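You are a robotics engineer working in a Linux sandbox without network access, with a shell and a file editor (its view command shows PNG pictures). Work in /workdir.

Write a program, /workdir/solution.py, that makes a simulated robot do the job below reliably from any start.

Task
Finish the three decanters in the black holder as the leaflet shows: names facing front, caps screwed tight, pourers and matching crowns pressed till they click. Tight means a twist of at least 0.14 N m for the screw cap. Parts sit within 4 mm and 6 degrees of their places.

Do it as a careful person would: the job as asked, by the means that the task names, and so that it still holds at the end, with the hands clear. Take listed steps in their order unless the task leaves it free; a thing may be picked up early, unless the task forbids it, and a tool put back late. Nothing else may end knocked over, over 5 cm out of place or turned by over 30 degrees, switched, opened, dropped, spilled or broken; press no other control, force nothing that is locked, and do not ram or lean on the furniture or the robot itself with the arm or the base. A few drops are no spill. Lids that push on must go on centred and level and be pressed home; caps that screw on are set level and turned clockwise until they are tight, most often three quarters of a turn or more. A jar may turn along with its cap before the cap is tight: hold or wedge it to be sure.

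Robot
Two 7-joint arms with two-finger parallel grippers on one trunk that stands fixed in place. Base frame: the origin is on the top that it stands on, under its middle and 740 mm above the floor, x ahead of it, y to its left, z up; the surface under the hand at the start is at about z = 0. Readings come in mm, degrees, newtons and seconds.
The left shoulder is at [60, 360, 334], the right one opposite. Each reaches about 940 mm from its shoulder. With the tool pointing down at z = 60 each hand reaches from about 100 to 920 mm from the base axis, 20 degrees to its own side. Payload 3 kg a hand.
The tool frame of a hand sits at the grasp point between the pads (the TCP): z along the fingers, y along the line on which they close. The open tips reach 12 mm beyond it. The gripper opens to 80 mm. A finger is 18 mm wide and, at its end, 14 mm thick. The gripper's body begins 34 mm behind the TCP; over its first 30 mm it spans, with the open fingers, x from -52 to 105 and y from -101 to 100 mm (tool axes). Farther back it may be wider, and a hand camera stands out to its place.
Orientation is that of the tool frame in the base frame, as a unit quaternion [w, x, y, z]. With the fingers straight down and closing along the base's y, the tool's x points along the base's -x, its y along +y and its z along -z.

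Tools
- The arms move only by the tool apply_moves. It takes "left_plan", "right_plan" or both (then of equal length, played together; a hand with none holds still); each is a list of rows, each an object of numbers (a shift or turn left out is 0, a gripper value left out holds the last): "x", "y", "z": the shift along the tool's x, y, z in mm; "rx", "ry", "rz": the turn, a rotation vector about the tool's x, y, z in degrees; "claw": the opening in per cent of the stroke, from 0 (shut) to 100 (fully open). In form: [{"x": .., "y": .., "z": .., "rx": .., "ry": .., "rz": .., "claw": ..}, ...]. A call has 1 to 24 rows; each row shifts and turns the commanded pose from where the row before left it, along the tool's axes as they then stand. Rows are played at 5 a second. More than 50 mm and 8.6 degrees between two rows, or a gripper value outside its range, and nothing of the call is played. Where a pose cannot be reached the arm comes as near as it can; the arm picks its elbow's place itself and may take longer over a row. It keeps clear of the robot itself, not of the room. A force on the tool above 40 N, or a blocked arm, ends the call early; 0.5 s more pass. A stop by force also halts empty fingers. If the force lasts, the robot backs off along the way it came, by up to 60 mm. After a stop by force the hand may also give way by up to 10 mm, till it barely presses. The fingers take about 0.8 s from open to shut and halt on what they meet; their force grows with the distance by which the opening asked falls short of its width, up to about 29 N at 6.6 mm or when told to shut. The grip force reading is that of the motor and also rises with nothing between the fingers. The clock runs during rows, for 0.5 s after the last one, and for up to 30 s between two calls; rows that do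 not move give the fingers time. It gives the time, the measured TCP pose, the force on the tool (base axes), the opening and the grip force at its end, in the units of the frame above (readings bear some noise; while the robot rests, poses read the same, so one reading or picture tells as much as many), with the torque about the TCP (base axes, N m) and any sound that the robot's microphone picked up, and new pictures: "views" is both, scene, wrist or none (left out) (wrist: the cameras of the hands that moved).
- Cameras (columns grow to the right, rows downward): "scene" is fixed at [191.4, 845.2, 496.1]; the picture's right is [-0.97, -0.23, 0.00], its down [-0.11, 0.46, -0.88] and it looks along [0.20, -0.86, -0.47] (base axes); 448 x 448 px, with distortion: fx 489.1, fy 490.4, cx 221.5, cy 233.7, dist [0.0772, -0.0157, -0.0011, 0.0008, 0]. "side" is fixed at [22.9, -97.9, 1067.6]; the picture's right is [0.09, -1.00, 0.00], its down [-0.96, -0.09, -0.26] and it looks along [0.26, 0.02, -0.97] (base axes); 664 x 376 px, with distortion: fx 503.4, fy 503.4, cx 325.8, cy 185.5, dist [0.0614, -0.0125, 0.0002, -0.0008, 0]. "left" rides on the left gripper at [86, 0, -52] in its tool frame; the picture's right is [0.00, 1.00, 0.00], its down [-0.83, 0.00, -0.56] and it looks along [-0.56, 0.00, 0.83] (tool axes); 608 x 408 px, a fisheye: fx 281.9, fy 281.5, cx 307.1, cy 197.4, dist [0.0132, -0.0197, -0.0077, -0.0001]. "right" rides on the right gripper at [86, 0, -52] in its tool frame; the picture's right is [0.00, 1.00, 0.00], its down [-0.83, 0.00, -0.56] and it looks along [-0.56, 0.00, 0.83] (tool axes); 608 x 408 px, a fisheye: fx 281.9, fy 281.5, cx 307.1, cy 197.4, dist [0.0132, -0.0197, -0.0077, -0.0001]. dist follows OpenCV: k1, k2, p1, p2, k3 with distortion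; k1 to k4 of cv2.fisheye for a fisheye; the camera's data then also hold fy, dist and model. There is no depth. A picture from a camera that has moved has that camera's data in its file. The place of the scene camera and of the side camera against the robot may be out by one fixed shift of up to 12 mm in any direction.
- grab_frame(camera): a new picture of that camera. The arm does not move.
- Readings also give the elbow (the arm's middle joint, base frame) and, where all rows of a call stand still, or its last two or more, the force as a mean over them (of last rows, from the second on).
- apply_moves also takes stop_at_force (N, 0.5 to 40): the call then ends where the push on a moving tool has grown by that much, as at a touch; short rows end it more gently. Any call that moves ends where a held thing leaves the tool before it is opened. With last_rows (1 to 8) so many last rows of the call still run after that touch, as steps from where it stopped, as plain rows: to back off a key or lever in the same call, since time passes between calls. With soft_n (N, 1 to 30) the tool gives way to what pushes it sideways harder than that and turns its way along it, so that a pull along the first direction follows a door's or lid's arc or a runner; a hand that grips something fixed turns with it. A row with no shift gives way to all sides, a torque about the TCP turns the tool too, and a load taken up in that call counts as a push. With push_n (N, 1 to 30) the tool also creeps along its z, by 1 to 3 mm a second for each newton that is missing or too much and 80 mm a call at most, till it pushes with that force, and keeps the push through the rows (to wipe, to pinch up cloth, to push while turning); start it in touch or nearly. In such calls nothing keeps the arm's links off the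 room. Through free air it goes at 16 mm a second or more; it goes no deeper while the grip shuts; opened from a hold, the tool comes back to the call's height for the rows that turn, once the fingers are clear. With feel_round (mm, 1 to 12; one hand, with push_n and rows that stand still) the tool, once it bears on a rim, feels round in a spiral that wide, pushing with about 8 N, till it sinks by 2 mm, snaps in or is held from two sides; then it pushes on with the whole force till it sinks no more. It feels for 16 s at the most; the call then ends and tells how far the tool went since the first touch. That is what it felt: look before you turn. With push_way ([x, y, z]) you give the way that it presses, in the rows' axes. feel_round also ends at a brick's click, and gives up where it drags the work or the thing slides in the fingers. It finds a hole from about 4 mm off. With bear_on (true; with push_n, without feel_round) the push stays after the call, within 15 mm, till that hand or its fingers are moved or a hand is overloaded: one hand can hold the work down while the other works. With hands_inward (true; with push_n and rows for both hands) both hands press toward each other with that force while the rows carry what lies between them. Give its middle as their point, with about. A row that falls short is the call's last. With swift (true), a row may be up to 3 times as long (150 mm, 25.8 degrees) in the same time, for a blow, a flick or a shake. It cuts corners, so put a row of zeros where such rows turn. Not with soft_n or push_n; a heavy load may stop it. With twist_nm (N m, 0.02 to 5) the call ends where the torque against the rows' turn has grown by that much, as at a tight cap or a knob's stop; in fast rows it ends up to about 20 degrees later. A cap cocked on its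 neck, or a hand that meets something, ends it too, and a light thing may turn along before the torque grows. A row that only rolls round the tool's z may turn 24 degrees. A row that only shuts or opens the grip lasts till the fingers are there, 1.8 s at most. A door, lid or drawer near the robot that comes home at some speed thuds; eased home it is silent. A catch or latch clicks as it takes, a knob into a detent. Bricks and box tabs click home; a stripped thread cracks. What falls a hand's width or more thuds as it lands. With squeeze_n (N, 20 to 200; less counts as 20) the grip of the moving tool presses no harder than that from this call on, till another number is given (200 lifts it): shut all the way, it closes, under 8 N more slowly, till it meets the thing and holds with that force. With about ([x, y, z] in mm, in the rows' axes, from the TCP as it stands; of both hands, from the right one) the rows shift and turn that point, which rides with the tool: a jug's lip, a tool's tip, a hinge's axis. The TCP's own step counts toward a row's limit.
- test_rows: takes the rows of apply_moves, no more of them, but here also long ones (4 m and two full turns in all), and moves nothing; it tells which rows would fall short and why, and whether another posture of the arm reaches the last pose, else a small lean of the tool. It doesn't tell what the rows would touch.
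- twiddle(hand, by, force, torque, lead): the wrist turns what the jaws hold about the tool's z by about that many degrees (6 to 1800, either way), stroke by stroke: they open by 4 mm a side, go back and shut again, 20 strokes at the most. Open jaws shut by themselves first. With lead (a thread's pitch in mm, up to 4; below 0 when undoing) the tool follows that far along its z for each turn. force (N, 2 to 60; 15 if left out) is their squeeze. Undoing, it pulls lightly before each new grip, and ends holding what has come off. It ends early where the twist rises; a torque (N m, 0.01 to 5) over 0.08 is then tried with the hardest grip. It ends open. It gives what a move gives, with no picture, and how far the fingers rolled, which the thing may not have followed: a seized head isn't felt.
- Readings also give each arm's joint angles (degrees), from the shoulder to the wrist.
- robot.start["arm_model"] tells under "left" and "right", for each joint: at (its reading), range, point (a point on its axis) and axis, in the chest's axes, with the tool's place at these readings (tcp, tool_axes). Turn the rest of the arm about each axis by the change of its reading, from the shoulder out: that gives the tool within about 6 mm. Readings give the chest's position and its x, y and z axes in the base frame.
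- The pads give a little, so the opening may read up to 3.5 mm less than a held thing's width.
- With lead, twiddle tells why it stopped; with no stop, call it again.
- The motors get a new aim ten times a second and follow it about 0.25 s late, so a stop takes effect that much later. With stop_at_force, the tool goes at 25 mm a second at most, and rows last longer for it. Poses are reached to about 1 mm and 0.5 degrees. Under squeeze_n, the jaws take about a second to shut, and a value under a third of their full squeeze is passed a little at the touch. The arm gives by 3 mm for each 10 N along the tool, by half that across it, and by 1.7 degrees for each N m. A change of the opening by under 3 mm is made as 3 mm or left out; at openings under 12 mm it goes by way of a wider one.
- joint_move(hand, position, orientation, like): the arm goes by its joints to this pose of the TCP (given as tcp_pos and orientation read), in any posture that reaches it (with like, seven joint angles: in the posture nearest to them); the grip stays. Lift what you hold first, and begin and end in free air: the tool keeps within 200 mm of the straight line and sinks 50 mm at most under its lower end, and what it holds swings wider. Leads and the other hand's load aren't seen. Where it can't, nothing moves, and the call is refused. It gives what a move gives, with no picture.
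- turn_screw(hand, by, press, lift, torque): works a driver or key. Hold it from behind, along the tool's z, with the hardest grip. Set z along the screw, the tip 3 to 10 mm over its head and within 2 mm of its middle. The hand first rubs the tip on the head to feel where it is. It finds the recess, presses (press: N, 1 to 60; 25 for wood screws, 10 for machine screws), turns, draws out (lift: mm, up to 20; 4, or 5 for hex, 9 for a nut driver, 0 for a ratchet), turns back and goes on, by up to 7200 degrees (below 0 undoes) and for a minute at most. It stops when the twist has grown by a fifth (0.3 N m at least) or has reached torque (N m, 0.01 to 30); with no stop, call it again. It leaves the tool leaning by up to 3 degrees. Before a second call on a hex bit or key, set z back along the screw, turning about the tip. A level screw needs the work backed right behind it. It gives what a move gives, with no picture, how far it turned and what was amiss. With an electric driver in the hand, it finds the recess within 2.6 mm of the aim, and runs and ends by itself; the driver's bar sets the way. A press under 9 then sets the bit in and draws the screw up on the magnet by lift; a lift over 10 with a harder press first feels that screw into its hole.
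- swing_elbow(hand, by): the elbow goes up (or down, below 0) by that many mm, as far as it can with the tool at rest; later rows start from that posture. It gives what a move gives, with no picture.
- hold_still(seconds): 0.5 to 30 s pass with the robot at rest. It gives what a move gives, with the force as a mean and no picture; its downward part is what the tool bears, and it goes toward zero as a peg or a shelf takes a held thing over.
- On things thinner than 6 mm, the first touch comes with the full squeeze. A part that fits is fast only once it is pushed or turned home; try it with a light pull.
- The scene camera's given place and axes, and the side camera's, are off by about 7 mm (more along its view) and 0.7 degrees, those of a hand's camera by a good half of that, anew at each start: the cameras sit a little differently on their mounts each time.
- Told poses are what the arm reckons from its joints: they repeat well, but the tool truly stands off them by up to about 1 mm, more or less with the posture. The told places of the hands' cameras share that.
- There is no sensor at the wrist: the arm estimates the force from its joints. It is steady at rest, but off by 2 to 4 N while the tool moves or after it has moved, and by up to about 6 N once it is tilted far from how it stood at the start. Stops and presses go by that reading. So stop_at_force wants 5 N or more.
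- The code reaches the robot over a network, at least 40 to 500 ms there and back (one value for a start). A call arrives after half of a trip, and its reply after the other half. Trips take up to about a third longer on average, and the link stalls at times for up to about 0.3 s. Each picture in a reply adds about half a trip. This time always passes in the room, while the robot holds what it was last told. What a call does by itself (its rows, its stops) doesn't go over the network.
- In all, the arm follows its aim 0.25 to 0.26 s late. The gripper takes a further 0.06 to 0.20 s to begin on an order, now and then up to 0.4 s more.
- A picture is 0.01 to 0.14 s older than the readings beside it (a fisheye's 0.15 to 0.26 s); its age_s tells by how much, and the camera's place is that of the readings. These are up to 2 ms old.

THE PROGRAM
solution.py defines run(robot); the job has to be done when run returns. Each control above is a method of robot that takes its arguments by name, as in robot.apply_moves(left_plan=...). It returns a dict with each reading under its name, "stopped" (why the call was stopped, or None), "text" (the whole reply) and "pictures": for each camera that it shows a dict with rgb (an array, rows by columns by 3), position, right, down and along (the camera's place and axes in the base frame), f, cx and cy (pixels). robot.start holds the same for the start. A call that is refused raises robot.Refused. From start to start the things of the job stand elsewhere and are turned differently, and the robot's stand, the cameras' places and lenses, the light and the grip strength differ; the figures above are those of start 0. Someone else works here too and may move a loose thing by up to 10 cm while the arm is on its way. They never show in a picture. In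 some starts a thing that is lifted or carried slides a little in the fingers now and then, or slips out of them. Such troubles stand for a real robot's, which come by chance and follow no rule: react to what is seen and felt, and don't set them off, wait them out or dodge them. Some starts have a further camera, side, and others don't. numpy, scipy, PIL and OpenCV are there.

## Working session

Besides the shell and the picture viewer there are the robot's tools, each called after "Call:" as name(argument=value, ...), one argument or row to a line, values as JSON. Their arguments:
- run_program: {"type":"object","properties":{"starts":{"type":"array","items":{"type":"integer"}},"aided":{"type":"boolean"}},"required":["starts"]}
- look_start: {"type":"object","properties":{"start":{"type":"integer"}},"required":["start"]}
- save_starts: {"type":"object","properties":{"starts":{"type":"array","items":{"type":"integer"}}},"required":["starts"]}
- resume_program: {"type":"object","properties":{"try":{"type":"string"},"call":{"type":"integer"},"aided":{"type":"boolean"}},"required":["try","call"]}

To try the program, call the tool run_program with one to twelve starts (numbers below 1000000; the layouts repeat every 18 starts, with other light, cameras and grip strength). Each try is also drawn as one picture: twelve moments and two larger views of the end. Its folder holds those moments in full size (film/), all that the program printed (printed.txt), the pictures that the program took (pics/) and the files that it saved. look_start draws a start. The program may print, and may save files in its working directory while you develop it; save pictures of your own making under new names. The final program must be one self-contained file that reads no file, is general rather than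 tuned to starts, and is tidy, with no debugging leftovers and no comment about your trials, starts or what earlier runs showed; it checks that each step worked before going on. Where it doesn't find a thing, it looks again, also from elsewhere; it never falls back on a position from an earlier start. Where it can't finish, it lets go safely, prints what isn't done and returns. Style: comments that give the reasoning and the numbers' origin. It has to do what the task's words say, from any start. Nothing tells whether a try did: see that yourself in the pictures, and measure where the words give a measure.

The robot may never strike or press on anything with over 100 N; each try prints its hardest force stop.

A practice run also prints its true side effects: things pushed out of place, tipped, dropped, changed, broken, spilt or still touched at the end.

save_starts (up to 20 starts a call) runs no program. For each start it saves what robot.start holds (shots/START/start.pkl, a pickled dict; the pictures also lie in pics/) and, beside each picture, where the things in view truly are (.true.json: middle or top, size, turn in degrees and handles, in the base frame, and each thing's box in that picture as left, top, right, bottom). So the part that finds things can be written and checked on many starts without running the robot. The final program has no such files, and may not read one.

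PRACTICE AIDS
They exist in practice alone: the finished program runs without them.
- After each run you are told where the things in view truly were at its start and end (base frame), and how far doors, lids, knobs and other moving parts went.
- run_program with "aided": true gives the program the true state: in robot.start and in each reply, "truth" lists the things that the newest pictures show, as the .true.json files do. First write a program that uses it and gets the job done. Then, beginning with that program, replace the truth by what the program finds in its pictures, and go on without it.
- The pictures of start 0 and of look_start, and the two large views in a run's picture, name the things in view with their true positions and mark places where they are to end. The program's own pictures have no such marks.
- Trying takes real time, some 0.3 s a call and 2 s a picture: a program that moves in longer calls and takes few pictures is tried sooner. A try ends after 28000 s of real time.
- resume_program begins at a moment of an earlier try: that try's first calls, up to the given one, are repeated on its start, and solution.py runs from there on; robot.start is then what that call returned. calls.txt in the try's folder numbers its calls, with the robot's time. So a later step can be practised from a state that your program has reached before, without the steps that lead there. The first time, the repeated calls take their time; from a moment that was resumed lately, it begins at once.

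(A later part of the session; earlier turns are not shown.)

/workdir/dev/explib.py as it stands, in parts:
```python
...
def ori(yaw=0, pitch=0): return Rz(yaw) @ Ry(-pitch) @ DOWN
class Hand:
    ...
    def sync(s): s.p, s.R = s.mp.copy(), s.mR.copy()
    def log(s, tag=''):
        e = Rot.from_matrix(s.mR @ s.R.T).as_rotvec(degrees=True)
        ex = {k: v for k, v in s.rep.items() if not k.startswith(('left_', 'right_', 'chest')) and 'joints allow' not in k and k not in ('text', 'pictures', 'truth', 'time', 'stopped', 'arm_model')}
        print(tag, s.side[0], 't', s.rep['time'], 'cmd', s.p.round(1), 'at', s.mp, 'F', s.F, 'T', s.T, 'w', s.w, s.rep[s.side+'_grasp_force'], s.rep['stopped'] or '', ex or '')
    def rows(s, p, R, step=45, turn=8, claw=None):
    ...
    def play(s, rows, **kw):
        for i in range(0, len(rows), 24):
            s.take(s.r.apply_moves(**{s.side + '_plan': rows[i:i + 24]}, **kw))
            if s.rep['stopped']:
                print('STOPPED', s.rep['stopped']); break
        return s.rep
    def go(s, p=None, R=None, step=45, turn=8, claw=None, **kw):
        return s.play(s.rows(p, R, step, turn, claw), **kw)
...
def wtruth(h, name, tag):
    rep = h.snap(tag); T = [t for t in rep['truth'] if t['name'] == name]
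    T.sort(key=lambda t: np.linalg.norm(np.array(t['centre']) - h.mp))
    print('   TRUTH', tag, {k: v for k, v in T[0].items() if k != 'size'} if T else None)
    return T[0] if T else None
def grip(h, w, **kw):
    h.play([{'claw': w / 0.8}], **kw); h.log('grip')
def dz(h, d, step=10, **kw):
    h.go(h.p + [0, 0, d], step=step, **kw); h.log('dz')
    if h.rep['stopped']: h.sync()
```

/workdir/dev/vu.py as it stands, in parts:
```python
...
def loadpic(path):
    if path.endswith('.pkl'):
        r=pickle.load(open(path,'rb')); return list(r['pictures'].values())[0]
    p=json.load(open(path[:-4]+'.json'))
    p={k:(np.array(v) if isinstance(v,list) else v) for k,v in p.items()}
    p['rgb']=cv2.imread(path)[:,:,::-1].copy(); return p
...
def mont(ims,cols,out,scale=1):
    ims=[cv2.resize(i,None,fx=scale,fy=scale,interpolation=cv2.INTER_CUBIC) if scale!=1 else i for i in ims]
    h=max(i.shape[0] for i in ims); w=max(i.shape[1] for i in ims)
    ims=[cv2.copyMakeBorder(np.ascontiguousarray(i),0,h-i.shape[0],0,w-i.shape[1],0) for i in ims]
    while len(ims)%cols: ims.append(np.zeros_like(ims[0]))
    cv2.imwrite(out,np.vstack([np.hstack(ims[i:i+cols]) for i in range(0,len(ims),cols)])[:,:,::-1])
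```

Call:
run_program(
  starts=[4],
  aided=true,
)

```text
start 4: the program ran to its end; ended at 83 s after 87 calls; force stops 5, the hardest at 53 N; side effects: decanter cap is still touched; picture: runs/005_start4/film.png
truly, at the start (base frame, mm): red decanter middle [476.0, 349.0, 68.0], turned -70.0 degrees; neck collar middle [496.0, 271.0, 6.0], turned -127.0 degrees; blue decanter middle [385.0, 235.0, 68.0], turned 3.0 degrees; neck collar middle [452.0, 179.0, 6.0], turned -171.0 degrees; green decanter middle [312.0, 347.0, 68.0], turned -39.0 degrees; neck collar middle [379.0, 69.0, 6.0], turned -177.0 degrees; pourer middle [245.0, -215.0, 15.0], turned -90.0 degrees; screw cap middle [337.0, -167.0, 18.0], turned -97.0 degrees; red crown middle [442.0, -261.0, 24.0], turned -85.0 degrees; pourer middle [245.0, -270.0, 15.0], turned -90.0 degrees; screw cap middle [376.0, -292.0, 18.0], turned -95.0 degrees; blue crown middle [445.0, -353.0, 24.0], turned -79.0 degrees; pourer middle [245.0, -325.0, 15.0], turned -90.0 degrees; screw cap middle [367.0, -373.0, 18.0], turned -96.0 degrees; green crown middle [475.0, -148.0, 24.0], turned 168.0 degrees; decanter leaflet middle [620.0, 8.0, 133.0], turned -89.0 degrees
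truly, at the end (base frame, mm): red decanter middle [476.0, 349.0, 68.0], turned -70.0 degrees; neck collar middle [496.0, 271.0, 6.0], turned -127.0 degrees; blue decanter middle [296.0, 60.0, 76.0], turned 90.0 degrees; neck collar middle [297.0, 60.0, 120.0], turned -171.0 degrees; green decanter middle [312.0, 347.0, 68.0], turned -39.0 degrees; neck collar middle [379.0, 69.0, 6.0], turned -177.0 degrees; pourer middle [245.0, -215.0, 15.0], turned -90.0 degrees; screw cap middle [296.0, 60.0, 151.0], turned -8.0 degrees; red crown middle [442.0, -261.0, 24.0], turned -85.0 degrees; pourer middle [245.0, -270.0, 15.0], turned -90.0 degrees; screw cap middle [376.0, -292.0, 18.0], turned -95.0 degrees; blue crown middle [445.0, -353.0, 24.0], turned -79.0 degrees; pourer middle [245.0, -325.0, 15.0], turned -90.0 degrees; screw cap middle [367.0, -373.0, 18.0], turned -96.0 degrees; green crown middle [475.0, -148.0, 24.0], turned 168.0 degrees; decanter leaflet middle [620.0, 8.0, 133.0], turned -89.0 degrees
the hardest at 53 N'}
   TRUTH p4 {'name': 'pourer', 'centre': [245.0, -215.0, 15.0], 'yaw': -90.0, 'tilt': 0, 'foot_top_z': [2.0, 29.0]}
grip l t 63.8 cmd [ 245.3 -214.7   25.9] at [ 245.2 -214.6   25.8] F [-0.7  0.  -0.1] T [ 0.04 -0.03 -0.04] w 59.8 0.0  {'stops so far': '5, the hardest at 53 N'}
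dz l t 64.7 cmd [ 245.3 -214.7   65.9] at [ 244.7 -213.9   63.7] F [ 1.1 -1.1 -0.4] T [ 0.25  0.12 -0.1 ] w 59.8 0.0  {'stops so far': '5, the hardest at 53 N'}
   TRUTH p5 {'name': 'pourer', 'centre': [245.0, -215.0, 15.0], 'yaw': -90.0, 'tilt': 0, 'foot_top_z': [2.0, 29.0]}
   TRUTH s0 {'name': 'screw cap', 'centre': [337.0, -167.0, 18.0], 'yaw': -97.0, 'tilt': 0, 'foot_top_z': [0.0, 35.0]}
 l t 70.5 cmd [ 337.7 -167.    26. ] at [ 336.8 -166.6   24.2] F [ 0.8 -1.4  0. ] T [0.15 0.15 0.22] w 59.8 0.0  {'stops so far': '5, the hardest at 53 N'}
grip l t 72.2 cmd [ 337.7 -167.    26. ] at [ 337.2 -166.4   24.6] F [ 0.6 -1.   0.1] T [0.12 0.08 0.11] w 32.5 41.2  {'stops so far': '5, the hardest at 53 N'}
dz l t 73.1 cmd [ 337.7 -167.    46. ] at [ 337.4 -166.4   43.8] F [ 0.8 -0.6 -0.4] T [ 0.04  0.17 -0.06] w 32.5 40.8  {'stops so far': '5, the hardest at 53 N'}
dz l t 74.5 cmd [ 337.7 -167.   206. ] at [ 337.  -167.1  204.6] F [ 1.   0.2 -0.6] T [ 0.1   0.14 -0.09] w 32.5 41.5  {'stops so far': '5, the hardest at 53 N'}
   TRUTH s1 {'name': 'screw cap', 'centre': [337.0, -168.0, 198.0], 'yaw': -98.0, 'tilt': 0, 'foot_top_z': [181.0, 216.0]}
   TRUTH s2 {'name': 'screw cap', 'centre': [296.0, 60.0, 187.0], 'yaw': -8.0, 'tilt': 0, 'foot_top_z': [170.0, 205.0]}
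STOPPED stopped in row 9 (left hand): the force on the tool changed by as much as was asked; the commanded pose now lies on the row's line, as far along as the tool got
dz l t 82.2 cmd [295.7  59.6 149. ] at [294.9  60.4 156.6] F [-0.4 -0.3  0.6] T [0.16 0.05 0.18] w 32.5 40.9 stopped in row 9 (left hand): the force on the tool changed by as much as was asked; the commanded pose now lies on the row's line, as far along as the tool got {'stops so far': '5, the hardest at 53 N', 'stopped in row 9 (left hand)': "the force on the tool changed by as much as was asked; the commanded pose now lies on the row's line, as far along as the tool got"}
 l t 83.0 cmd [294.9  60.4 156.6] at [294.9  60.3 156.6] F [-0.2 -0.5  0. ] T [0.19 0.05 0.18] w 32.5 41.2  {'stops so far': '5, the hardest at 53 N'}
   TRUTH s3 {'name': 'screw cap', 'centre': [296.0, 60.0, 151.0], 'yaw': -8.0, 'tilt': 0, 'foot_top_z': [134.0, 169.0]}
```

```bash
cd /workdir; d=$(ls -d runs/* | tail -1); cat $d/printed.txt | cut -c1-330; tail -3 $d/calls.txt
```

```text
   TRUTH d0 {'name': 'blue decanter', 'centre': [385.0, 235.0, 68.0], 'yaw': 3.0, 'tilt': 0, 'foot_top_z': [0.0, 136.0]}
 l t 7.2 cmd [385.7 235.  124. ] at [385.3 235.1 123.5] F [ 1.2 -0.4 -0.6] T [0.06 0.25 0.25] w 59.8 0.2  
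grip l t 8.6 cmd [385.7 235.  124. ] at [385.8 234.8 124.1] F [ 0.7  0.2 -0.5] T [0.09 0.13 0.17] w 23.4 40.8  
dz l t 10.2 cmd [385.7 235.  169. ] at [384.7 235.5 168.9] F [-0.5 -0.4 -3. ] T [-0.06  0.01 -0.17] w 23.4 41.0  
 l t 10.9 cmd [385.7 235.  169. ] at [384.9 235.4 169.3] F [-0.3 -0.4 -3. ] T [-0.02 -0.05 -0.2 ] w 23.4 40.8  
   TRUTH d1 {'name': 'blue decanter', 'centre': [385.0, 236.0, 113.0], 'yaw': 3.0, 'tilt': 0, 'foot_top_z': [45.0, 181.0]}
 l t 14.5 cmd [295.7  59.6 170. ] at [295.7  59.4 169.8] F [ 0.8  1.5 -2.6] T [-0.05  0.2   0.14] w 23.4 41.1  
   TRUTH d2 {'name': 'blue decanter', 'centre': [295.0, 59.0, 114.0], 'yaw': 90.0, 'tilt': 0, 'foot_top_z': [46.0, 182.0]}
dz l t 16.2 cmd [295.7  59.6 145. ] at [295.3  60.1 144.7] F [ 1.3  1.1 -2.4] T [ 0.14 -0.03  0.14] w 23.4 41.2  
STOPPED stopped in row 3 (left hand): the force on the tool changed by as much as was asked; the commanded pose now lies on the row's line, as far along as the tool got
dz l t 17.7 cmd [295.7  59.6 120. ] at [295.1  60.1 132.1] F [ 1.6  1.  -2.3] T [-0.06  0.2   0.1 ] w 23.4 41.1 stopped in row 3 (left hand): the force on the tool changed by as much as was asked; the commanded pose now lies on the row's line, as far along as the tool got {'stopped in row 3 (left hand)': "the force on the tool c
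   TRUTH d3 {'name': 'blue decanter', 'centre': [294.0, 59.0, 76.0], 'yaw': 90.0, 'tilt': 0, 'foot_top_z': [8.0, 144.0]}
grip l t 18.9 cmd [295.1  60.1 132.1] at [295.4  59.9 132.2] F [1.5 0.2 0.5] T [-0.1   0.17  0.09] w 60.2 0.1  
dz l t 20.5 cmd [295.1  60.1 182.1] at [295.1  59.1 182. ] F [ 0.  -1.8 -0.5] T [ 0.28  0.08 -0.12] w 60.2 0.1  
   TRUTH d4 {'name': 'blue decanter', 'centre': [295.0, 59.0, 76.0], 'yaw': 90.0, 'tilt': 0, 'foot_top_z': [8.0, 144.0]}
   TRUTH c0 {'name': 'neck collar', 'centre': [452.0, 179.0, 6.0], 'yaw': -171.0, 'tilt': 0, 'foot_top_z': [0.0, 12.0]}
 l t 28.3 cmd [452.7 179.   14. ] at [452.8 178.1  13.9] F [ 1.5  1.  -0.7] T [-0.02  0.23  0.18] w 60.2 0.0  
grip l t 29.5 cmd [452.7 179.   14. ] at [453.  178.4  14. ] F [ 1.4  1.  -0.6] T [-0.04  0.21  0.11] w 40.2 41.2  
dz l t 30.7 cmd [452.7 179.   44. ] at [453.3 178.6  44.4] F [ 0.8 -0.3 -0.4] T [ 0.05  0.16 -0.12] w 40.2 40.9  
dz l t 32.0 cmd [452.7 179.  194. ] at [452.6 178.  193.7] F [ 1.1 -0.2 -1.7] T [ 0.04  0.15 -0.13] w 40.2 41.2  
   TRUTH c1 {'name': 'neck collar', 'centre': [452.0, 178.0, 186.0], 'yaw': -171.0, 'tilt': 0, 'foot_top_z': [180.0, 192.0]}
   TRUTH c2 {'name': 'neck collar', 'centre': [295.0, 59.0, 158.0], 'yaw': -171.0, 'tilt': 0, 'foot_top_z': [152.0, 164.0]}
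STOPPED stopped in row 5 (left hand): the force on the tool changed by as much as was asked; the commanded pose now lies on the row's line, as far along as the tool got
dz l t 38.6 cmd [295.7  59.6 120. ] at [296.4  58.9 127.8] F [ 1.  -0.2  0.9] T [0.08 0.14 0.15] w 40.2 40.6 stopped in row 5 (left hand): the force on the tool changed by as much as was asked; the commanded pose now lies on the row's line, as far along as the tool got {'stopped in row 5 (left hand)': "the force on the tool chan
 l t 39.4 cmd [296.4  58.9 127.8] at [296.3  58.9 127.8] F [0.7 0.1 0.3] T [0.07 0.14 0.15] w 40.2 41.0  
   TRUTH c3 {'name': 'neck collar', 'centre': [295.0, 59.0, 120.0], 'yaw': -170.0, 'tilt': 0, 'foot_top_z': [114.0, 126.0]}
grip l t 40.7 cmd [296.4  58.9 127.8] at [296.3  58.9 127.7] F [ 0.8 -0.2  0. ] T [0.11 0.15 0.15] w 60.5 0.1  
dz l t 41.8 cmd [296.4  58.9 187.8] at [295.8  59.3 187.8] F [-0.3 -0.8 -0.3] T [ 0.05 -0.01 -0.05] w 60.5 0.1  
   TRUTH c4 {'name': 'neck collar', 'centre': [295.0, 59.0, 120.0], 'yaw': -170.0, 'tilt': 0, 'foot_top_z': [114.0, 126.0]}
   TRUTH p0 {'name': 'pourer', 'centre': [245.0, -215.0, 15.0], 'yaw': -90.0, 'tilt': 0, 'foot_top_z': [2.0, 29.0]}
 l t 48.0 cmd [ 245.7 -215.2   26.5] at [ 245.6 -215.1   26.2] F [ 0.4  0.2 -0.7] T [ 0.14 -0.03  0.04] w 45.5 0.1  
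grip l t 49.7 cmd [ 245.7 -215.2   26.5] at [ 245.3 -214.8   26.3] F [-22.3   0.8  -0.7] T [-0.33  2.67  0.03] w 43.8 40.5  
STOPPED stopped in row 2 (left hand): the force on the tool passed its limit at 53 N (the readings are from after the stop); the commanded pose is now the measured one
dz l t 50.8 cmd [ 245.7 -215.2   46.5] at [ 245.4 -214.8   26.4] F [0.8 1.8 1.7] T [ 0.    1.08 -0.46] w 43.8 41.1 stopped in row 2 (left hand): the force on the tool passed its limit at 53 N (the readings are from after the stop); the commanded pose is now the measured one {'stops so far': '1, the hardest at 53 N', 'stopped in 
STOPPED stopped in row 2 (left hand): the force on the tool passed its limit at 40 N (the readings are from after the stop); the commanded pose is now the measured one
dz l t 51.7 cmd [ 245.4 -214.8  176.4] at [ 245.4 -214.7   26.4] F [-0.6 -0.5 -0.5] T [-0.12 -0.91  0.43] w 44.1 41.1 stopped in row 2 (left hand): the force on the tool passed its limit at 40 N (the readings are from after the stop); the commanded pose is now the measured one {'stops so far': '2, the hardest at 53 N', 'stopped 
   TRUTH p1 {'name': 'pourer', 'centre': [245.0, -215.0, 15.0], 'yaw': -90.0, 'tilt': 0, 'foot_top_z': [2.0, 29.0]}
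STOPPED stopped in row 2 (left hand): the force on the tool passed its limit at 42 N (the readings are from after the stop); the commanded pose is now the measured one
STOPPED stopped in row 1 (left hand): the force on the tool passed its limit at 45 N (the readings are from after the stop); the commanded pose is now the measured one
   TRUTH p2 {'name': 'pourer', 'centre': [245.0, -215.0, 15.0], 'yaw': -90.0, 'tilt': 0, 'foot_top_z': [2.0, 29.0]}
STOPPED stopped in row 2 (left hand): the force on the tool changed by as much as was asked; the commanded pose now lies on the row's line, as far along as the tool got
dz l t 56.2 cmd [295.7  59.6 153. ] at [ 245.3 -214.6   26.3] F [-0.1  3.2  2.3] T [-0.34  1.06 -0.49] w 44.1 41.4 stopped in row 2 (left hand): the force on the tool changed by as much as was asked; the commanded pose now lies on the row's line, as far along as the tool got {'stops so far': '4, the hardest at 53 N', 'stopped in
 l t 57.0 cmd [ 245.3 -214.6   26.3] at [ 245.3 -214.6   26.3] F [0.  2.1 1.7] T [-0.21  1.04 -0.49] w 44.1 41.0  {'stops so far': '4, the hardest at 53 N'}
   TRUTH p3 {'name': 'pourer', 'centre': [245.0, -215.0, 15.0], 'yaw': -90.0, 'tilt': 0, 'foot_top_z': [2.0, 29.0]}
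dz l t 57.8 cmd [ 245.3 -214.6   24.3] at [ 245.3 -214.6   26.3] F [-0.8  4.5  6.9] T [-0.23  0.94 -0.47] w 43.8 41.1  {'stops so far': '4, the hardest at 53 N'}
dz l t 58.6 cmd [ 245.3 -214.6   22.3] at [ 245.3 -214.7   26.2] F [-1.8  3.2  7.4] T [-0.08 -0.9   0.4 ] w 43.8 41.0  {'stops so far': '4, the hardest at 53 N'}
dz l t 59.3 cmd [ 245.3 -214.6   20.3] at [ 245.3 -214.7   26.2] F [-2.4  5.2 12.6] T [ 0.25 -0.75  0.36] w 43.8 41.2  {'stops so far': '4, the hardest at 53 N'}
dz l t 60.1 cmd [ 245.3 -214.6   18.3] at [ 245.3 -214.7   26.1] F [-7.5 11.4 25.1] T [ 0.53 -0.47 -0.98] w 43.8 40.3  {'stops so far': '4, the hardest at 53 N'}
dz l t 60.9 cmd [ 245.3 -214.6   16.3] at [ 245.3 -214.7   26. ] F [-5.1 11.2 22.9] T [ 0.01 -0.79  0.16] w 43.8 41.1  {'stops so far': '4, the hardest at 53 N'}
STOPPED stopped in row 1 (left hand): the force on the tool passed its limit at 40 N (the readings are from after the stop); the commanded pose is now the measured one
dz l t 61.5 cmd [ 245.3 -214.6   14.3] at [ 245.3 -214.7   25.9] F [-0.6  1.4  3.1] T [-0.07  1.11 -0.62] w 43.8 40.8 stopped in row 1 (left hand): the force on the tool passed its limit at 40 N (the readings are from after the stop); the commanded pose is now the measured one {'stops so far': '5, the hardest at 53 N', 'stopped 
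dz l t 62.3 cmd [ 245.3 -214.7   23.9] at [ 245.3 -214.7   25.9] F [-1.1  4.2  8.6] T [-0.06  1.2  -0.7 ] w 44.1 40.9  {'stops so far': '5, the hardest at 53 N'}
   TRUTH p4 {'name': 'pourer', 'centre': [245.0, -215.0, 15.0], 'yaw': -90.0, 'tilt': 0, 'foot_top_z': [2.0, 29.0]}
grip l t 63.8 cmd [ 245.3 -214.7   25.9] at [ 245.2 -214.6   25.8] F [-0.7  0.  -0.1] T [ 0.04 -0.03 -0.04] w 59.8 0.0  {'stops so far': '5, the hardest at 53 N'}
dz l t 64.7 cmd [ 245.3 -214.7   65.9] at [ 244.7 -213.9   63.7] F [ 1.1 -1.1 -0.4] T [ 0.25  0.12 -0.1 ] w 59.8 0.0  {'stops so far': '5, the hardest at 53 N'}
   TRUTH p5 {'name': 'pourer', 'centre': [245.0, -215.0, 15.0], 'yaw': -90.0, 'tilt': 0, 'foot_top_z': [2.0, 29.0]}
   TRUTH s0 {'name': 'screw cap', 'centre': [337.0, -167.0, 18.0], 'yaw': -97.0, 'tilt': 0, 'foot_top_z': [0.0, 35.0]}
 l t 70.5 cmd [ 337.7 -167.    26. ] at [ 336.8 -166.6   24.2] F [ 0.8 -1.4  0. ] T [0.15 0.15 0.22] w 59.8 0.0  {'stops so far': '5, the hardest at 53 N'}
grip l t 72.2 cmd [ 337.7 -167.    26. ] at [ 337.2 -166.4   24.6] F [ 0.6 -1.   0.1] T [0.12 0.08 0.11] w 32.5 41.2  {'stops so far': '5, the hardest at 53 N'}
dz l t 73.1 cmd [ 337.7 -167.    46. ] at [ 337.4 -166.4   43.8] F [ 0.8 -0.6 -0.4] T [ 0.04  0.17 -0.06] w 32.5 40.8  {'stops so far': '5, the hardest at 53 N'}
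dz l t 74.5 cmd [ 337.7 -167.   206. ] at [ 337.  -167.1  204.6] F [ 1.   0.2 -0.6] T [ 0.1   0.14 -0.09] w 32.5 41.5  {'stops so far': '5, the hardest at 53 N'}
   TRUTH s1 {'name': 'screw cap', 'centre': [337.0, -168.0, 198.0], 'yaw': -98.0, 'tilt': 0, 'foot_top_z': [181.0, 216.0]}
   TRUTH s2 {'name': 'screw cap', 'centre': [296.0, 60.0, 187.0], 'yaw': -8.0, 'tilt': 0, 'foot_top_z': [170.0, 205.0]}
STOPPED stopped in row 9 (left hand): the force on the tool changed by as much as was asked; the commanded pose now lies on the row's line, as far along as the tool got
dz l t 82.2 cmd [295.7  59.6 149. ] at [294.9  60.4 156.6] F [-0.4 -0.3  0.6] T [0.16 0.05 0.18] w 32.5 40.9 stopped in row 9 (left hand): the force on the tool changed by as much as was asked; the commanded pose now lies on the row's line, as far along as the tool got {'stops so far': '5, the hardest at 53 N', 'stopped in row 9
 l t 83.0 cmd [294.9  60.4 156.6] at [294.9  60.3 156.6] F [-0.2 -0.5  0. ] T [0.19 0.05 0.18] w 32.5 41.2  {'stops so far': '5, the hardest at 53 N'}
   TRUTH s3 {'name': 'screw cap', 'centre': [296.0, 60.0, 151.0], 'yaw': -8.0, 'tilt': 0, 'foot_top_z': [134.0, 169.0]}
85 82.2 s apply_moves
86 83.0 s apply_moves
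87 83.1 s grab_frame
```

```bash
cd /workdir; python3 -c "
import sys; sys.path.insert(0,'dev')
from vu import *
d='runs/005_start4/'
mont([loadpic(d+f'{k}.pkl')['rgb'][::-1,::-1] for k in ['d0','d2','d4','c0','c2','c4','s0','s2','s3']],3,'tmp/b.png',0.9)
"; grep -n grab runs/005_start4/calls.txt | head -12
```

```text
5:5 6.0 s grab_frame
10:10 11.0 s grab_frame
13:13 14.6 s grab_frame
16:16 17.7 s grab_frame
21:21 23.2 s grab_frame
25:25 27.1 s grab_frame
31:31 32.8 s grab_frame
35:35 36.1 s grab_frame
38:38 39.5 s grab_frame
41:41 41.9 s grab_frame
45:45 47.1 s grab_frame
51:51 52.5 s grab_frame
```

View /workdir/tmp/b.png

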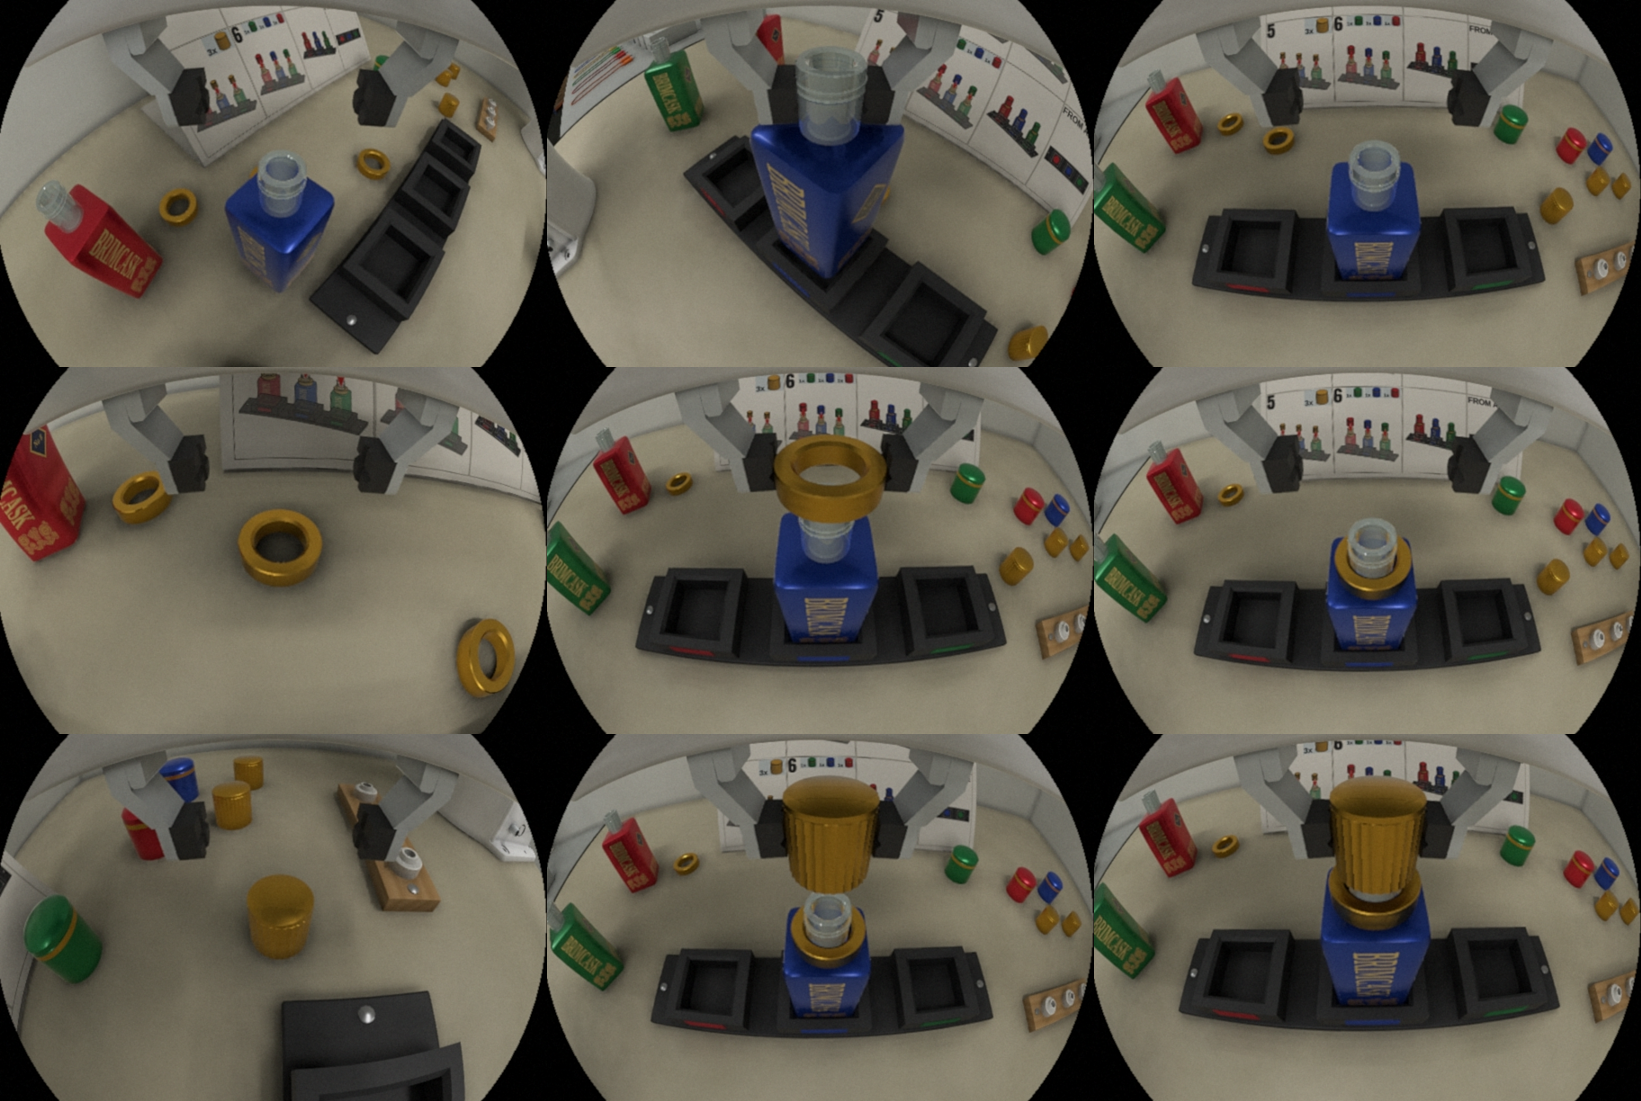

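```bash
cd /workdir; python3 - <<'E'
s=open('dev/explib.py').read()
s=s.replace("s.rep['stopped'] or '', ex or '')","(s.rep['stopped'] or '')[:90], {k[:30]:str(v)[:250] for k,v in ex.items() if not k.startswith('stop')} or '')").replace("print('STOPPED', s.rep['stopped']); break","break")
s+='''
def exact(h, p, n=3):
    for i in range(n):
        e = np.array(p) - h.mp
        if np.abs(e).max() < 0.35: break
        h.go(h.p + e); 
    h.log('exact %d' % i)
'''
open('dev/explib.py','w').write(s)
E
cat > dev/e4.py <<'E'
def run(robot):
    L, R = Hand(robot, 'left'), Hand(robot, 'right')
    P = np.array([295.7, 59.6])
    L.go([245.7, -215.2, 200], ori(-90)); L.go([245.7, -215.2, 60], claw=45)
    L.go([245.7, -215.2, 29], step=20); exact(L, [245.7, -215.2, 29]); grip(L, 0)
    if L.w > 26: return
    dz(L, 20); dz(L, 150, 40); L.go(); wtruth(L, 'pourer', 'p1')
    L.go([*P, 199], ori(0)); L.go([*P, 180]); exact(L, [*P, 180]); L.go(); wtruth(L, 'pourer', 'p2')
    dz(L, -25, 5, stop_at_force=6); L.go(); L.log(); wtruth(L, 'pourer', 'p3')
    for i in range(6): dz(L, -2)
    wtruth(L, 'pourer', 'p4')
    L.sync(); grip(L, 60); dz(L, 40, 30); L.go(); wtruth(L, 'pourer', 'p5')
    L.go([337.7, -167, 220], ori(-90)); L.go([337.7, -167, 80]); L.go(); t = wtruth(L, 'screw cap', 's0')
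    p = [t['centre'][0] + .7, t['centre'][1], 28]
    L.go(p, step=20); exact(L, p); grip(L, 0); dz(L, 20); dz(L, 160, 40)
    L.go([*P, 208], ori(30)); L.go([*P, 196]); exact(L, [*P, 196]); L.go(); wtruth(L, 'screw cap', 's2')
    dz(L, -45, 5, stop_at_force=6); L.go(); L.log(); wtruth(L, 'screw cap', 's3')
    print(L.rep['text'])
E
cat dev/explib.py dev/kin.py dev/e4.py > solution.py
```

```text
(no output)
```

Call:
resume_program(
  try="005_start4",
  call=40,
  aided=true,
)

```text
start 4: the program ran to its end; ended at 94 s after 51 calls; force stops 0; side effects: decanter cap is still touched; picture: runs/006_start4/film.png
truly, at the start (base frame, mm): red decanter middle [476.0, 349.0, 68.0], turned -70.0 degrees; neck collar middle [496.0, 271.0, 6.0], turned -127.0 degrees; blue decanter middle [385.0, 235.0, 68.0], turned 3.0 degrees; neck collar middle [452.0, 179.0, 6.0], turned -171.0 degrees; green decanter middle [312.0, 347.0, 68.0], turned -39.0 degrees; neck collar middle [379.0, 69.0, 6.0], turned -177.0 degrees; pourer middle [245.0, -215.0, 15.0], turned -90.0 degrees; screw cap middle [337.0, -167.0, 18.0], turned -97.0 degrees; red crown middle [442.0, -261.0, 24.0], turned -85.0 degrees; pourer middle [245.0, -270.0, 15.0], turned -90.0 degrees; screw cap middle [376.0, -292.0, 18.0], turned -95.0 degrees; blue crown middle [445.0, -353.0, 24.0], turned -79.0 degrees; pourer middle [245.0, -325.0, 15.0], turned -90.0 degrees; screw cap middle [367.0, -373.0, 18.0], turned -96.0 degrees; green crown middle [475.0, -148.0, 24.0], turned 168.0 degrees; decanter leaflet middle [620.0, 8.0, 133.0], turned -89.0 degrees
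truly, at the end (base frame, mm): red decanter middle [476.0, 349.0, 68.0], turned -70.0 degrees; neck collar middle [496.0, 271.0, 6.0], turned -127.0 degrees; blue decanter middle [295.0, 60.0, 76.0], turned 90.0 degrees; neck collar middle [295.0, 59.0, 120.0], turned -171.0 degrees; green decanter middle [312.0, 347.0, 68.0], turned -39.0 degrees; neck collar middle [379.0, 69.0, 6.0], turned -177.0 degrees; pourer middle [295.0, 60.0, 146.0], turned 0.0 degrees; screw cap middle [295.0, 60.0, 151.0], turned 22.0 degrees; red crown middle [442.0, -261.0, 24.0], turned -85.0 degrees; pourer middle [245.0, -270.0, 15.0], turned -90.0 degrees; screw cap middle [376.0, -292.0, 18.0], turned -95.0 degrees; blue crown middle [445.0, -353.0, 24.0], turned -79.0 degrees; pourer middle [245.0, -325.0, 15.0], turned -90.0 degrees; screw cap middle [367.0, -373.0, 18.0], turned -96.0 degrees; green crown middle [475.0, -148.0, 24.0], turned 168.0 degrees; decanter leaflet middle [620.0, 8.0, 133.0], turned -89.0 degrees
.0, 'tilt': 1, 'foot_top_z': [132.0, 159.0]}
grip l t 68.7 cmd [296.2  57.9 159.3] at [296.   58.3 159.1] F [ 0.9 -0.7  0.2] T [0.08 0.06 0.04] w 60.2 0.1  
dz l t 69.7 cmd [296.2  57.9 199.3] at [295.2  58.9 187.4] F [ 0.4  0.1 -0.1] T [-0.04  0.13 -0.11] w 60.2 0.1  
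   TRUTH p5 {'name': 'pourer', 'centre': [295.0, 59.0, 145.0], 'yaw': 0.0, 'tilt': 0, 'foot_top_z': [132.0, 159.0]}
   TRUTH s0 {'name': 'screw cap', 'centre': [337.0, -167.0, 18.0], 'yaw': -97.0, 'tilt': 0, 'foot_top_z': [0.0, 35.0]}
exact 2 l t 79.1 cmd [ 339.4 -168.4   39.6] at [ 338.  -166.7   27.9] F [-0.4  0.  -0.4] T [-0.04  0.   -0.06] w 60.2 0.0  
grip l t 80.8 cmd [ 339.4 -168.4   39.6] at [ 338.  -166.7   27.8] F [-0.4  0.  -0.3] T [-0.05  0.   -0.07] w 32.2 41.0  
dz l t 81.7 cmd [ 339.4 -168.4   59.6] at [ 337.7 -167.7   48.2] F [-0.1 -1.1 -1. ] T [ 0.1   0.15 -0.1 ] w 32.2 41.4  
dz l t 83.1 cmd [ 339.4 -168.4  219.6] at [ 339.3 -167.1  207.7] F [ 0.2 -0.2 -1.1] T [ 0.04 -0.02 -0.13] w 32.2 40.6  
exact 2 l t 89.9 cmd [295.4  59.1 207.3] at [294.5  60.1 196.2] F [ 0.4  0.4 -1.1] T [ 0.09  0.17 -0.06] w 32.2 41.4  
   TRUTH s2 {'name': 'screw cap', 'centre': [295.0, 60.0, 187.0], 'yaw': 22.0, 'tilt': 1, 'foot_top_z': [169.0, 204.0]}
dz l t 93.1 cmd [295.4  59.1 162.3] at [295.   59.9 160.6] F [0.3 0.4 0.8] T [0.07 0.06 0.12] w 32.2 41.3 stopped in row 9 (left hand): the force on the tool changed by as much as was asked; the c 
 l t 93.8 cmd [295.   59.9 160.6] at [294.9  59.9 160.6] F [ 0.5  0.  -0.1] T [0.07 0.08 0.12] w 32.2 40.9  
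   TRUTH s3 {'name': 'screw cap', 'centre': [295.0, 60.0, 151.0], 'yaw': 22.0, 'tilt': 0, 'foot_top_z': [134.0, 169.0]}
time: 93.8
left_tcp_pos: [294.9, 59.9, 160.6]
left_orientation: [-0.003, -0.257, 0.966, 0.003]
left_contact_force: [0.5, 0.0, -0.1]
left_mean force: [0.41, 0.02, 0.14]
left_torque: [0.07, 0.08, 0.12]
left_gripper_width: 32.2
left_grasp_force: 40.9
left_joint angles: [22.3, -10.6, 31.7, 158.9, 11.2, 31.1, 73.7]
left_elbow: [53.0, 316.1, 658.2]
right_tcp_pos: [449.5, -400.2, 519.4]
right_orientation: [0.0, 0.0, 1.0, 0.0]
right_contact_force: [-0.5, 1.5, 0.2]
right_mean force: [-0.57, 1.4, 0.14]
right_torque: [-0.19, 0.0, -0.04]
right_gripper_width: 80.1
right_grasp_force: 0.1
right_joint angles: [-0.7, -29.2, -3.8, 120.0, -1.9, 89.1, -4.0]
right_elbow: [-22.0, -364.1, 650.1]
left joints allow a turn about the tool's z of: [290.0, -80.0]
chest position: [0.0, 0.1, 334.2]
chest axes: [[1.0, 0.0, 0.0], [0.0, 1.0, 0.0], [0.0, 0.0, 1.0]]
```

```bash
cd /workdir; d=$(ls -d runs/* | tail -1); echo $d; grep -v '^left_\|^right_\|^chest' $d/printed.txt | cut -c1-250; tail -3 $d/calls.txt
```

```text
runs/006_start4
exact 1 l t 47.8 cmd [ 245.2 -215.1   29.2] at [ 245.8 -215.2   29.2] F [ 0.4 -0.2 -0.8] T [0.1  0.13 0.07] w 45.5 0.1  
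grip l t 49.0 cmd [ 245.2 -215.1   29.2] at [ 245.8 -215.3   29.3] F [ 0.  -0.2 -0.4] T [0.06 0.11 0.05] w 22.4 41.0  
dz l t 50.1 cmd [ 245.2 -215.1   49.2] at [ 245.8 -215.3   49.3] F [ 0.3  0.9 -0.9] T [ 0.01  0.15 -0.15] w 22.4 40.8  
dz l t 51.5 cmd [ 245.2 -215.1  199.2] at [ 246.1 -214.8  200. ] F [ 0.3  0.6 -0.4] T [-0.12  0.   -0.11] w 22.4 41.4  
   TRUTH p1 {'name': 'pourer', 'centre': [246.0, -215.0, 186.0], 'yaw': -90.0, 'tilt': 0, 'foot_top_z': [172.0, 199.0]}
exact 2 l t 58.5 cmd [295.2  59.  179.3] at [295.   59.1 179.7] F [ 0.4 -0.7 -0.8] T [ 0.12  0.16 -0.12] w 22.4 41.2  
   TRUTH p2 {'name': 'pourer', 'centre': [295.0, 59.0, 166.0], 'yaw': 0.0, 'tilt': 0, 'foot_top_z': [153.0, 180.0]}
dz l t 61.1 cmd [295.2  59.  154.3] at [295.   58.6 160.2] F [-1.3  0.2  2.8] T [ 0.21  0.06 -0.04] w 22.4 41.4 stopped in row 5 (left hand): the force on the tool changed by as much as was asked; the c 
 l t 61.8 cmd [295.   58.6 160.2] at [295.   58.7 160.2] F [-0.9 -0.1  1.1] T [ 0.19  0.05 -0.05] w 22.4 40.7  
   TRUTH p3 {'name': 'pourer', 'centre': [295.0, 58.0, 147.0], 'yaw': 0.0, 'tilt': 0, 'foot_top_z': [133.0, 160.0]}
dz l t 62.7 cmd [295.   58.6 158.2] at [295.1  58.6 160.1] F [-1.7  0.8  5.1] T [ 0.21  0.08 -0.04] w 22.4 41.0  
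dz l t 63.4 cmd [295.   58.6 156.2] at [295.2  58.5 160. ] F [-2.8  2.  10.5] T [ 0.25  0.11 -0.04] w 22.4 41.0  
dz l t 64.2 cmd [295.   58.6 154.2] at [295.8  58.5 159.9] F [-3.7  2.5 16.2] T [0.29 0.14 0.04] w 22.4 41.1  
dz l t 65.0 cmd [295.   58.6 152.2] at [296.3  58.3 159.4] F [-3.4  5.  19.9] T [0.19 0.2  0.06] w 22.4 40.7  {'heard': 'snap'}
dz l t 65.7 cmd [295.   58.6 150.2] at [296.1  58.5 159.3] F [-3.8  5.4 24.4] T [0.22 0.12 0.04] w 22.4 41.4  
dz l t 66.5 cmd [295.   58.6 148.2] at [296.2  57.9 159.3] F [-4.3  6.9 30.2] T [0.18 0.2  0.  ] w 22.4 41.0  
   TRUTH p4 {'name': 'pourer', 'centre': [296.0, 58.0, 146.0], 'yaw': 0.0, 'tilt': 1, 'foot_top_z': [132.0, 159.0]}
grip l t 68.7 cmd [296.2  57.9 159.3] at [296.   58.3 159.1] F [ 0.9 -0.7  0.2] T [0.08 0.06 0.04] w 60.2 0.1  
dz l t 69.7 cmd [296.2  57.9 199.3] at [295.2  58.9 187.4] F [ 0.4  0.1 -0.1] T [-0.04  0.13 -0.11] w 60.2 0.1  
   TRUTH p5 {'name': 'pourer', 'centre': [295.0, 59.0, 145.0], 'yaw': 0.0, 'tilt': 0, 'foot_top_z': [132.0, 159.0]}
   TRUTH s0 {'name': 'screw cap', 'centre': [337.0, -167.0, 18.0], 'yaw': -97.0, 'tilt': 0, 'foot_top_z': [0.0, 35.0]}
exact 2 l t 79.1 cmd [ 339.4 -168.4   39.6] at [ 338.  -166.7   27.9] F [-0.4  0.  -0.4] T [-0.04  0.   -0.06] w 60.2 0.0  
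grip l t 80.8 cmd [ 339.4 -168.4   39.6] at [ 338.  -166.7   27.8] F [-0.4  0.  -0.3] T [-0.05  0.   -0.07] w 32.2 41.0  
dz l t 81.7 cmd [ 339.4 -168.4   59.6] at [ 337.7 -167.7   48.2] F [-0.1 -1.1 -1. ] T [ 0.1   0.15 -0.1 ] w 32.2 41.4  
dz l t 83.1 cmd [ 339.4 -168.4  219.6] at [ 339.3 -167.1  207.7] F [ 0.2 -0.2 -1.1] T [ 0.04 -0.02 -0.13] w 32.2 40.6  
exact 2 l t 89.9 cmd [295.4  59.1 207.3] at [294.5  60.1 196.2] F [ 0.4  0.4 -1.1] T [ 0.09  0.17 -0.06] w 32.2 41.4  
   TRUTH s2 {'name': 'screw cap', 'centre': [295.0, 60.0, 187.0], 'yaw': 22.0, 'tilt': 1, 'foot_top_z': [169.0, 204.0]}
dz l t 93.1 cmd [295.4  59.1 162.3] at [295.   59.9 160.6] F [0.3 0.4 0.8] T [0.07 0.06 0.12] w 32.2 41.3 stopped in row 9 (left hand): the force on the tool changed by as much as was asked; the c 
 l t 93.8 cmd [295.   59.9 160.6] at [294.9  59.9 160.6] F [ 0.5  0.  -0.1] T [0.07 0.08 0.12] w 32.2 40.9  
   TRUTH s3 {'name': 'screw cap', 'centre': [295.0, 60.0, 151.0], 'yaw': 22.0, 'tilt': 0, 'foot_top_z': [134.0, 169.0]}
time: 93.8
left joints allow a turn about the tool's z of: [290.0, -80.0]
89 93.1 s apply_moves
90 93.8 s apply_moves
91 93.9 s grab_frame
```

```bash
cd /workdir; cat > dev/e5.py <<'E'
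def run(robot):
    L, R = Hand(robot, 'left'), Hand(robot, 'right')
    for i in range(19):
        L.play([{'rz': 7.5}] * 2 + [{}] * 3, push_n=4); L.log('turn %d' % (15 * i + 15)); 
        print('    yaw', round(np.degrees(np.arctan2(-L.mR[1, 0], -L.mR[0, 0])), 1), 'j7', L.j[6])
        if i % 4 == 3: wtruth(L, 'screw cap', f't{i}')
        if abs(L.T[2]) > 0.5: break
    wtruth(L, 'screw cap', 'tend')
    print(L.rep['text'][-700:])
E
cat dev/explib.py dev/kin.py dev/e5.py > solution.py
```

```text
(no output)
```

Call:
resume_program(
  try="006_start4",
  call=90,
  aided=true,
)

```text
start 4: the program ran to its end; ended at 124 s after 24 calls; force stops 0; side effects: decanter cap is still touched; picture: runs/007_start4/film.png
truly, at the start (base frame, mm): red decanter middle [476.0, 349.0, 68.0], turned -70.0 degrees; neck collar middle [496.0, 271.0, 6.0], turned -127.0 degrees; blue decanter middle [385.0, 235.0, 68.0], turned 3.0 degrees; neck collar middle [452.0, 179.0, 6.0], turned -171.0 degrees; green decanter middle [312.0, 347.0, 68.0], turned -39.0 degrees; neck collar middle [379.0, 69.0, 6.0], turned -177.0 degrees; pourer middle [245.0, -215.0, 15.0], turned -90.0 degrees; screw cap middle [337.0, -167.0, 18.0], turned -97.0 degrees; red crown middle [442.0, -261.0, 24.0], turned -85.0 degrees; pourer middle [245.0, -270.0, 15.0], turned -90.0 degrees; screw cap middle [376.0, -292.0, 18.0], turned -95.0 degrees; blue crown middle [445.0, -353.0, 24.0], turned -79.0 degrees; pourer middle [245.0, -325.0, 15.0], turned -90.0 degrees; screw cap middle [367.0, -373.0, 18.0], turned -96.0 degrees; green crown middle [475.0, -148.0, 24.0], turned 168.0 degrees; decanter leaflet middle [620.0, 8.0, 133.0], turned -89.0 degrees
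truly, at the end (base frame, mm): red decanter middle [476.0, 349.0, 68.0], turned -70.0 degrees; neck collar middle [496.0, 271.0, 6.0], turned -127.0 degrees; blue decanter middle [295.0, 60.0, 76.0], turned 88.0 degrees; neck collar middle [295.0, 59.0, 120.0], turned -172.0 degrees; green decanter middle [312.0, 347.0, 68.0], turned -39.0 degrees; neck collar middle [379.0, 69.0, 6.0], turned -177.0 degrees; pourer middle [295.0, 60.0, 145.0], turned -2.0 degrees; screw cap middle [295.0, 60.0, 149.0], turned 97.0 degrees; red crown middle [442.0, -261.0, 24.0], turned -85.0 degrees; pourer middle [245.0, -270.0, 15.0], turned -90.0 degrees; screw cap middle [376.0, -292.0, 18.0], turned -95.0 degrees; blue crown middle [445.0, -353.0, 24.0], turned -79.0 degrees; pourer middle [245.0, -325.0, 15.0], turned -90.0 degrees; screw cap middle [367.0, -373.0, 18.0], turned -96.0 degrees; green crown middle [475.0, -148.0, 24.0], turned 168.0 degrees; decanter leaflet middle [620.0, 8.0, 133.0], turned -89.0 degrees
.5
turn 150 l t 109.6 cmd [294.9  59.8 160.7] at [295.2  60.3 159.2] F [1.  0.2 5.9] T [ 0.09 -0.02  0.07] w 32.2 41.1  
    yaw -119.7 j7 -71.0
turn 165 l t 111.2 cmd [294.9  59.8 160.7] at [295.2  60.3 159.1] F [ 2.1 -0.1  3.3] T [-0.05  0.   -0.06] w 32.2 40.9  
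    yaw -134.8 j7 -85.8
turn 180 l t 112.7 cmd [294.9  59.8 160.7] at [295.   60.1 159. ] F [1.5 0.7 2.5] T [ 0.13  0.22 -0.01] w 32.2 41.2  
    yaw -150.3 j7 -100.9
   TRUTH t11 {'name': 'screw cap', 'centre': [295.0, 60.0, 150.0], 'yaw': -158.0, 'tilt': 0, 'foot_top_z': [132.0, 167.0]}
turn 195 l t 114.4 cmd [294.9  59.8 160.7] at [295.2  60.1 158.9] F [0.4 0.3 3.9] T [ 0.06 -0.02  0.08] w 32.2 41.0  
    yaw -164.8 j7 -115.1
turn 210 l t 115.9 cmd [294.9  59.8 160.7] at [295.3  60.  158.8] F [0.8 0.  3.7] T [0.15 0.1  0.06] w 32.2 41.0  
    yaw -179.9 j7 -129.8
turn 225 l t 117.5 cmd [294.9  59.8 160.7] at [295.3  59.9 158.7] F [-0.2 -0.8  4.2] T [0.19 0.03 0.04] w 32.2 40.2  
    yaw 164.8 j7 -144.7
turn 240 l t 119.0 cmd [294.9  59.8 160.7] at [295.3  59.8 158.6] F [ 0.2 -1.   3.3] T [0.15 0.01 0.22] w 32.2 41.2  
    yaw 150.2 j7 -158.8
   TRUTH t15 {'name': 'screw cap', 'centre': [295.0, 60.0, 149.0], 'yaw': 142.0, 'tilt': 0, 'foot_top_z': [132.0, 167.0]}
turn 255 l t 120.7 cmd [294.9  59.8 160.7] at [295.3  59.7 158.4] F [ 0.9 -0.3  6.1] T [0.2  0.01 0.09] w 32.2 40.8  
    yaw 135.0 j7 -173.7
turn 270 l t 122.3 cmd [294.9  59.8 160.7] at [295.   59.8 158.4] F [ 0.9 -0.3  4.2] T [ 0.01 -0.12 -0.01] w 32.2 40.6  
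    yaw 119.9 j7 -188.1
turn 285 l t 123.8 cmd [294.9  59.8 160.7] at [295.2  59.6 158.1] F [ 2.2 -0.4  2.9] T [ 0.11 -0.18  0.1 ] w 32.2 40.9  
    yaw 104.9 j7 -202.8
   TRUTH tend {'name': 'screw cap', 'centre': [295.0, 60.0, 149.0], 'yaw': 97.0, 'tilt': 0, 'foot_top_z': [131.0, 166.0]}
, -0.13, 3.86]
left_torque: [0.11, -0.18, 0.1]
left_gripper_width: 32.2
left_grasp_force: 40.9
left_joint angles: [52.3, -8.8, -0.4, 159.2, -0.3, 29.9, -202.8]
left_elbow: [80.9, 334.1, 659.2]
right_tcp_pos: [449.7, -400.2, 519.5]
right_orientation: [0.0, 0.0, 1.0, 0.0]
right_contact_force: [-0.5, 1.6, 0.3]
right_mean force: [-0.53, 1.49, 0.22]
right_torque: [-0.18, -0.02, -0.04]
right_gripper_width: 80.1
right_grasp_force: 0.0
right_joint angles: [-0.7, -29.2, -3.8, 120.0, -1.9, 89.1, -4.0]
right_elbow: [-22.0, -363.9, 650.1]
left joints allow a turn about the tool's z of: [10.0, -330.0]
chest position: [0.0, 0.1, 334.2]
chest axes: [[1.0, 0.0, 0.0001], [0.0, 1.0, 0.0], [-0.0001, 0.0, 1.0]]
```

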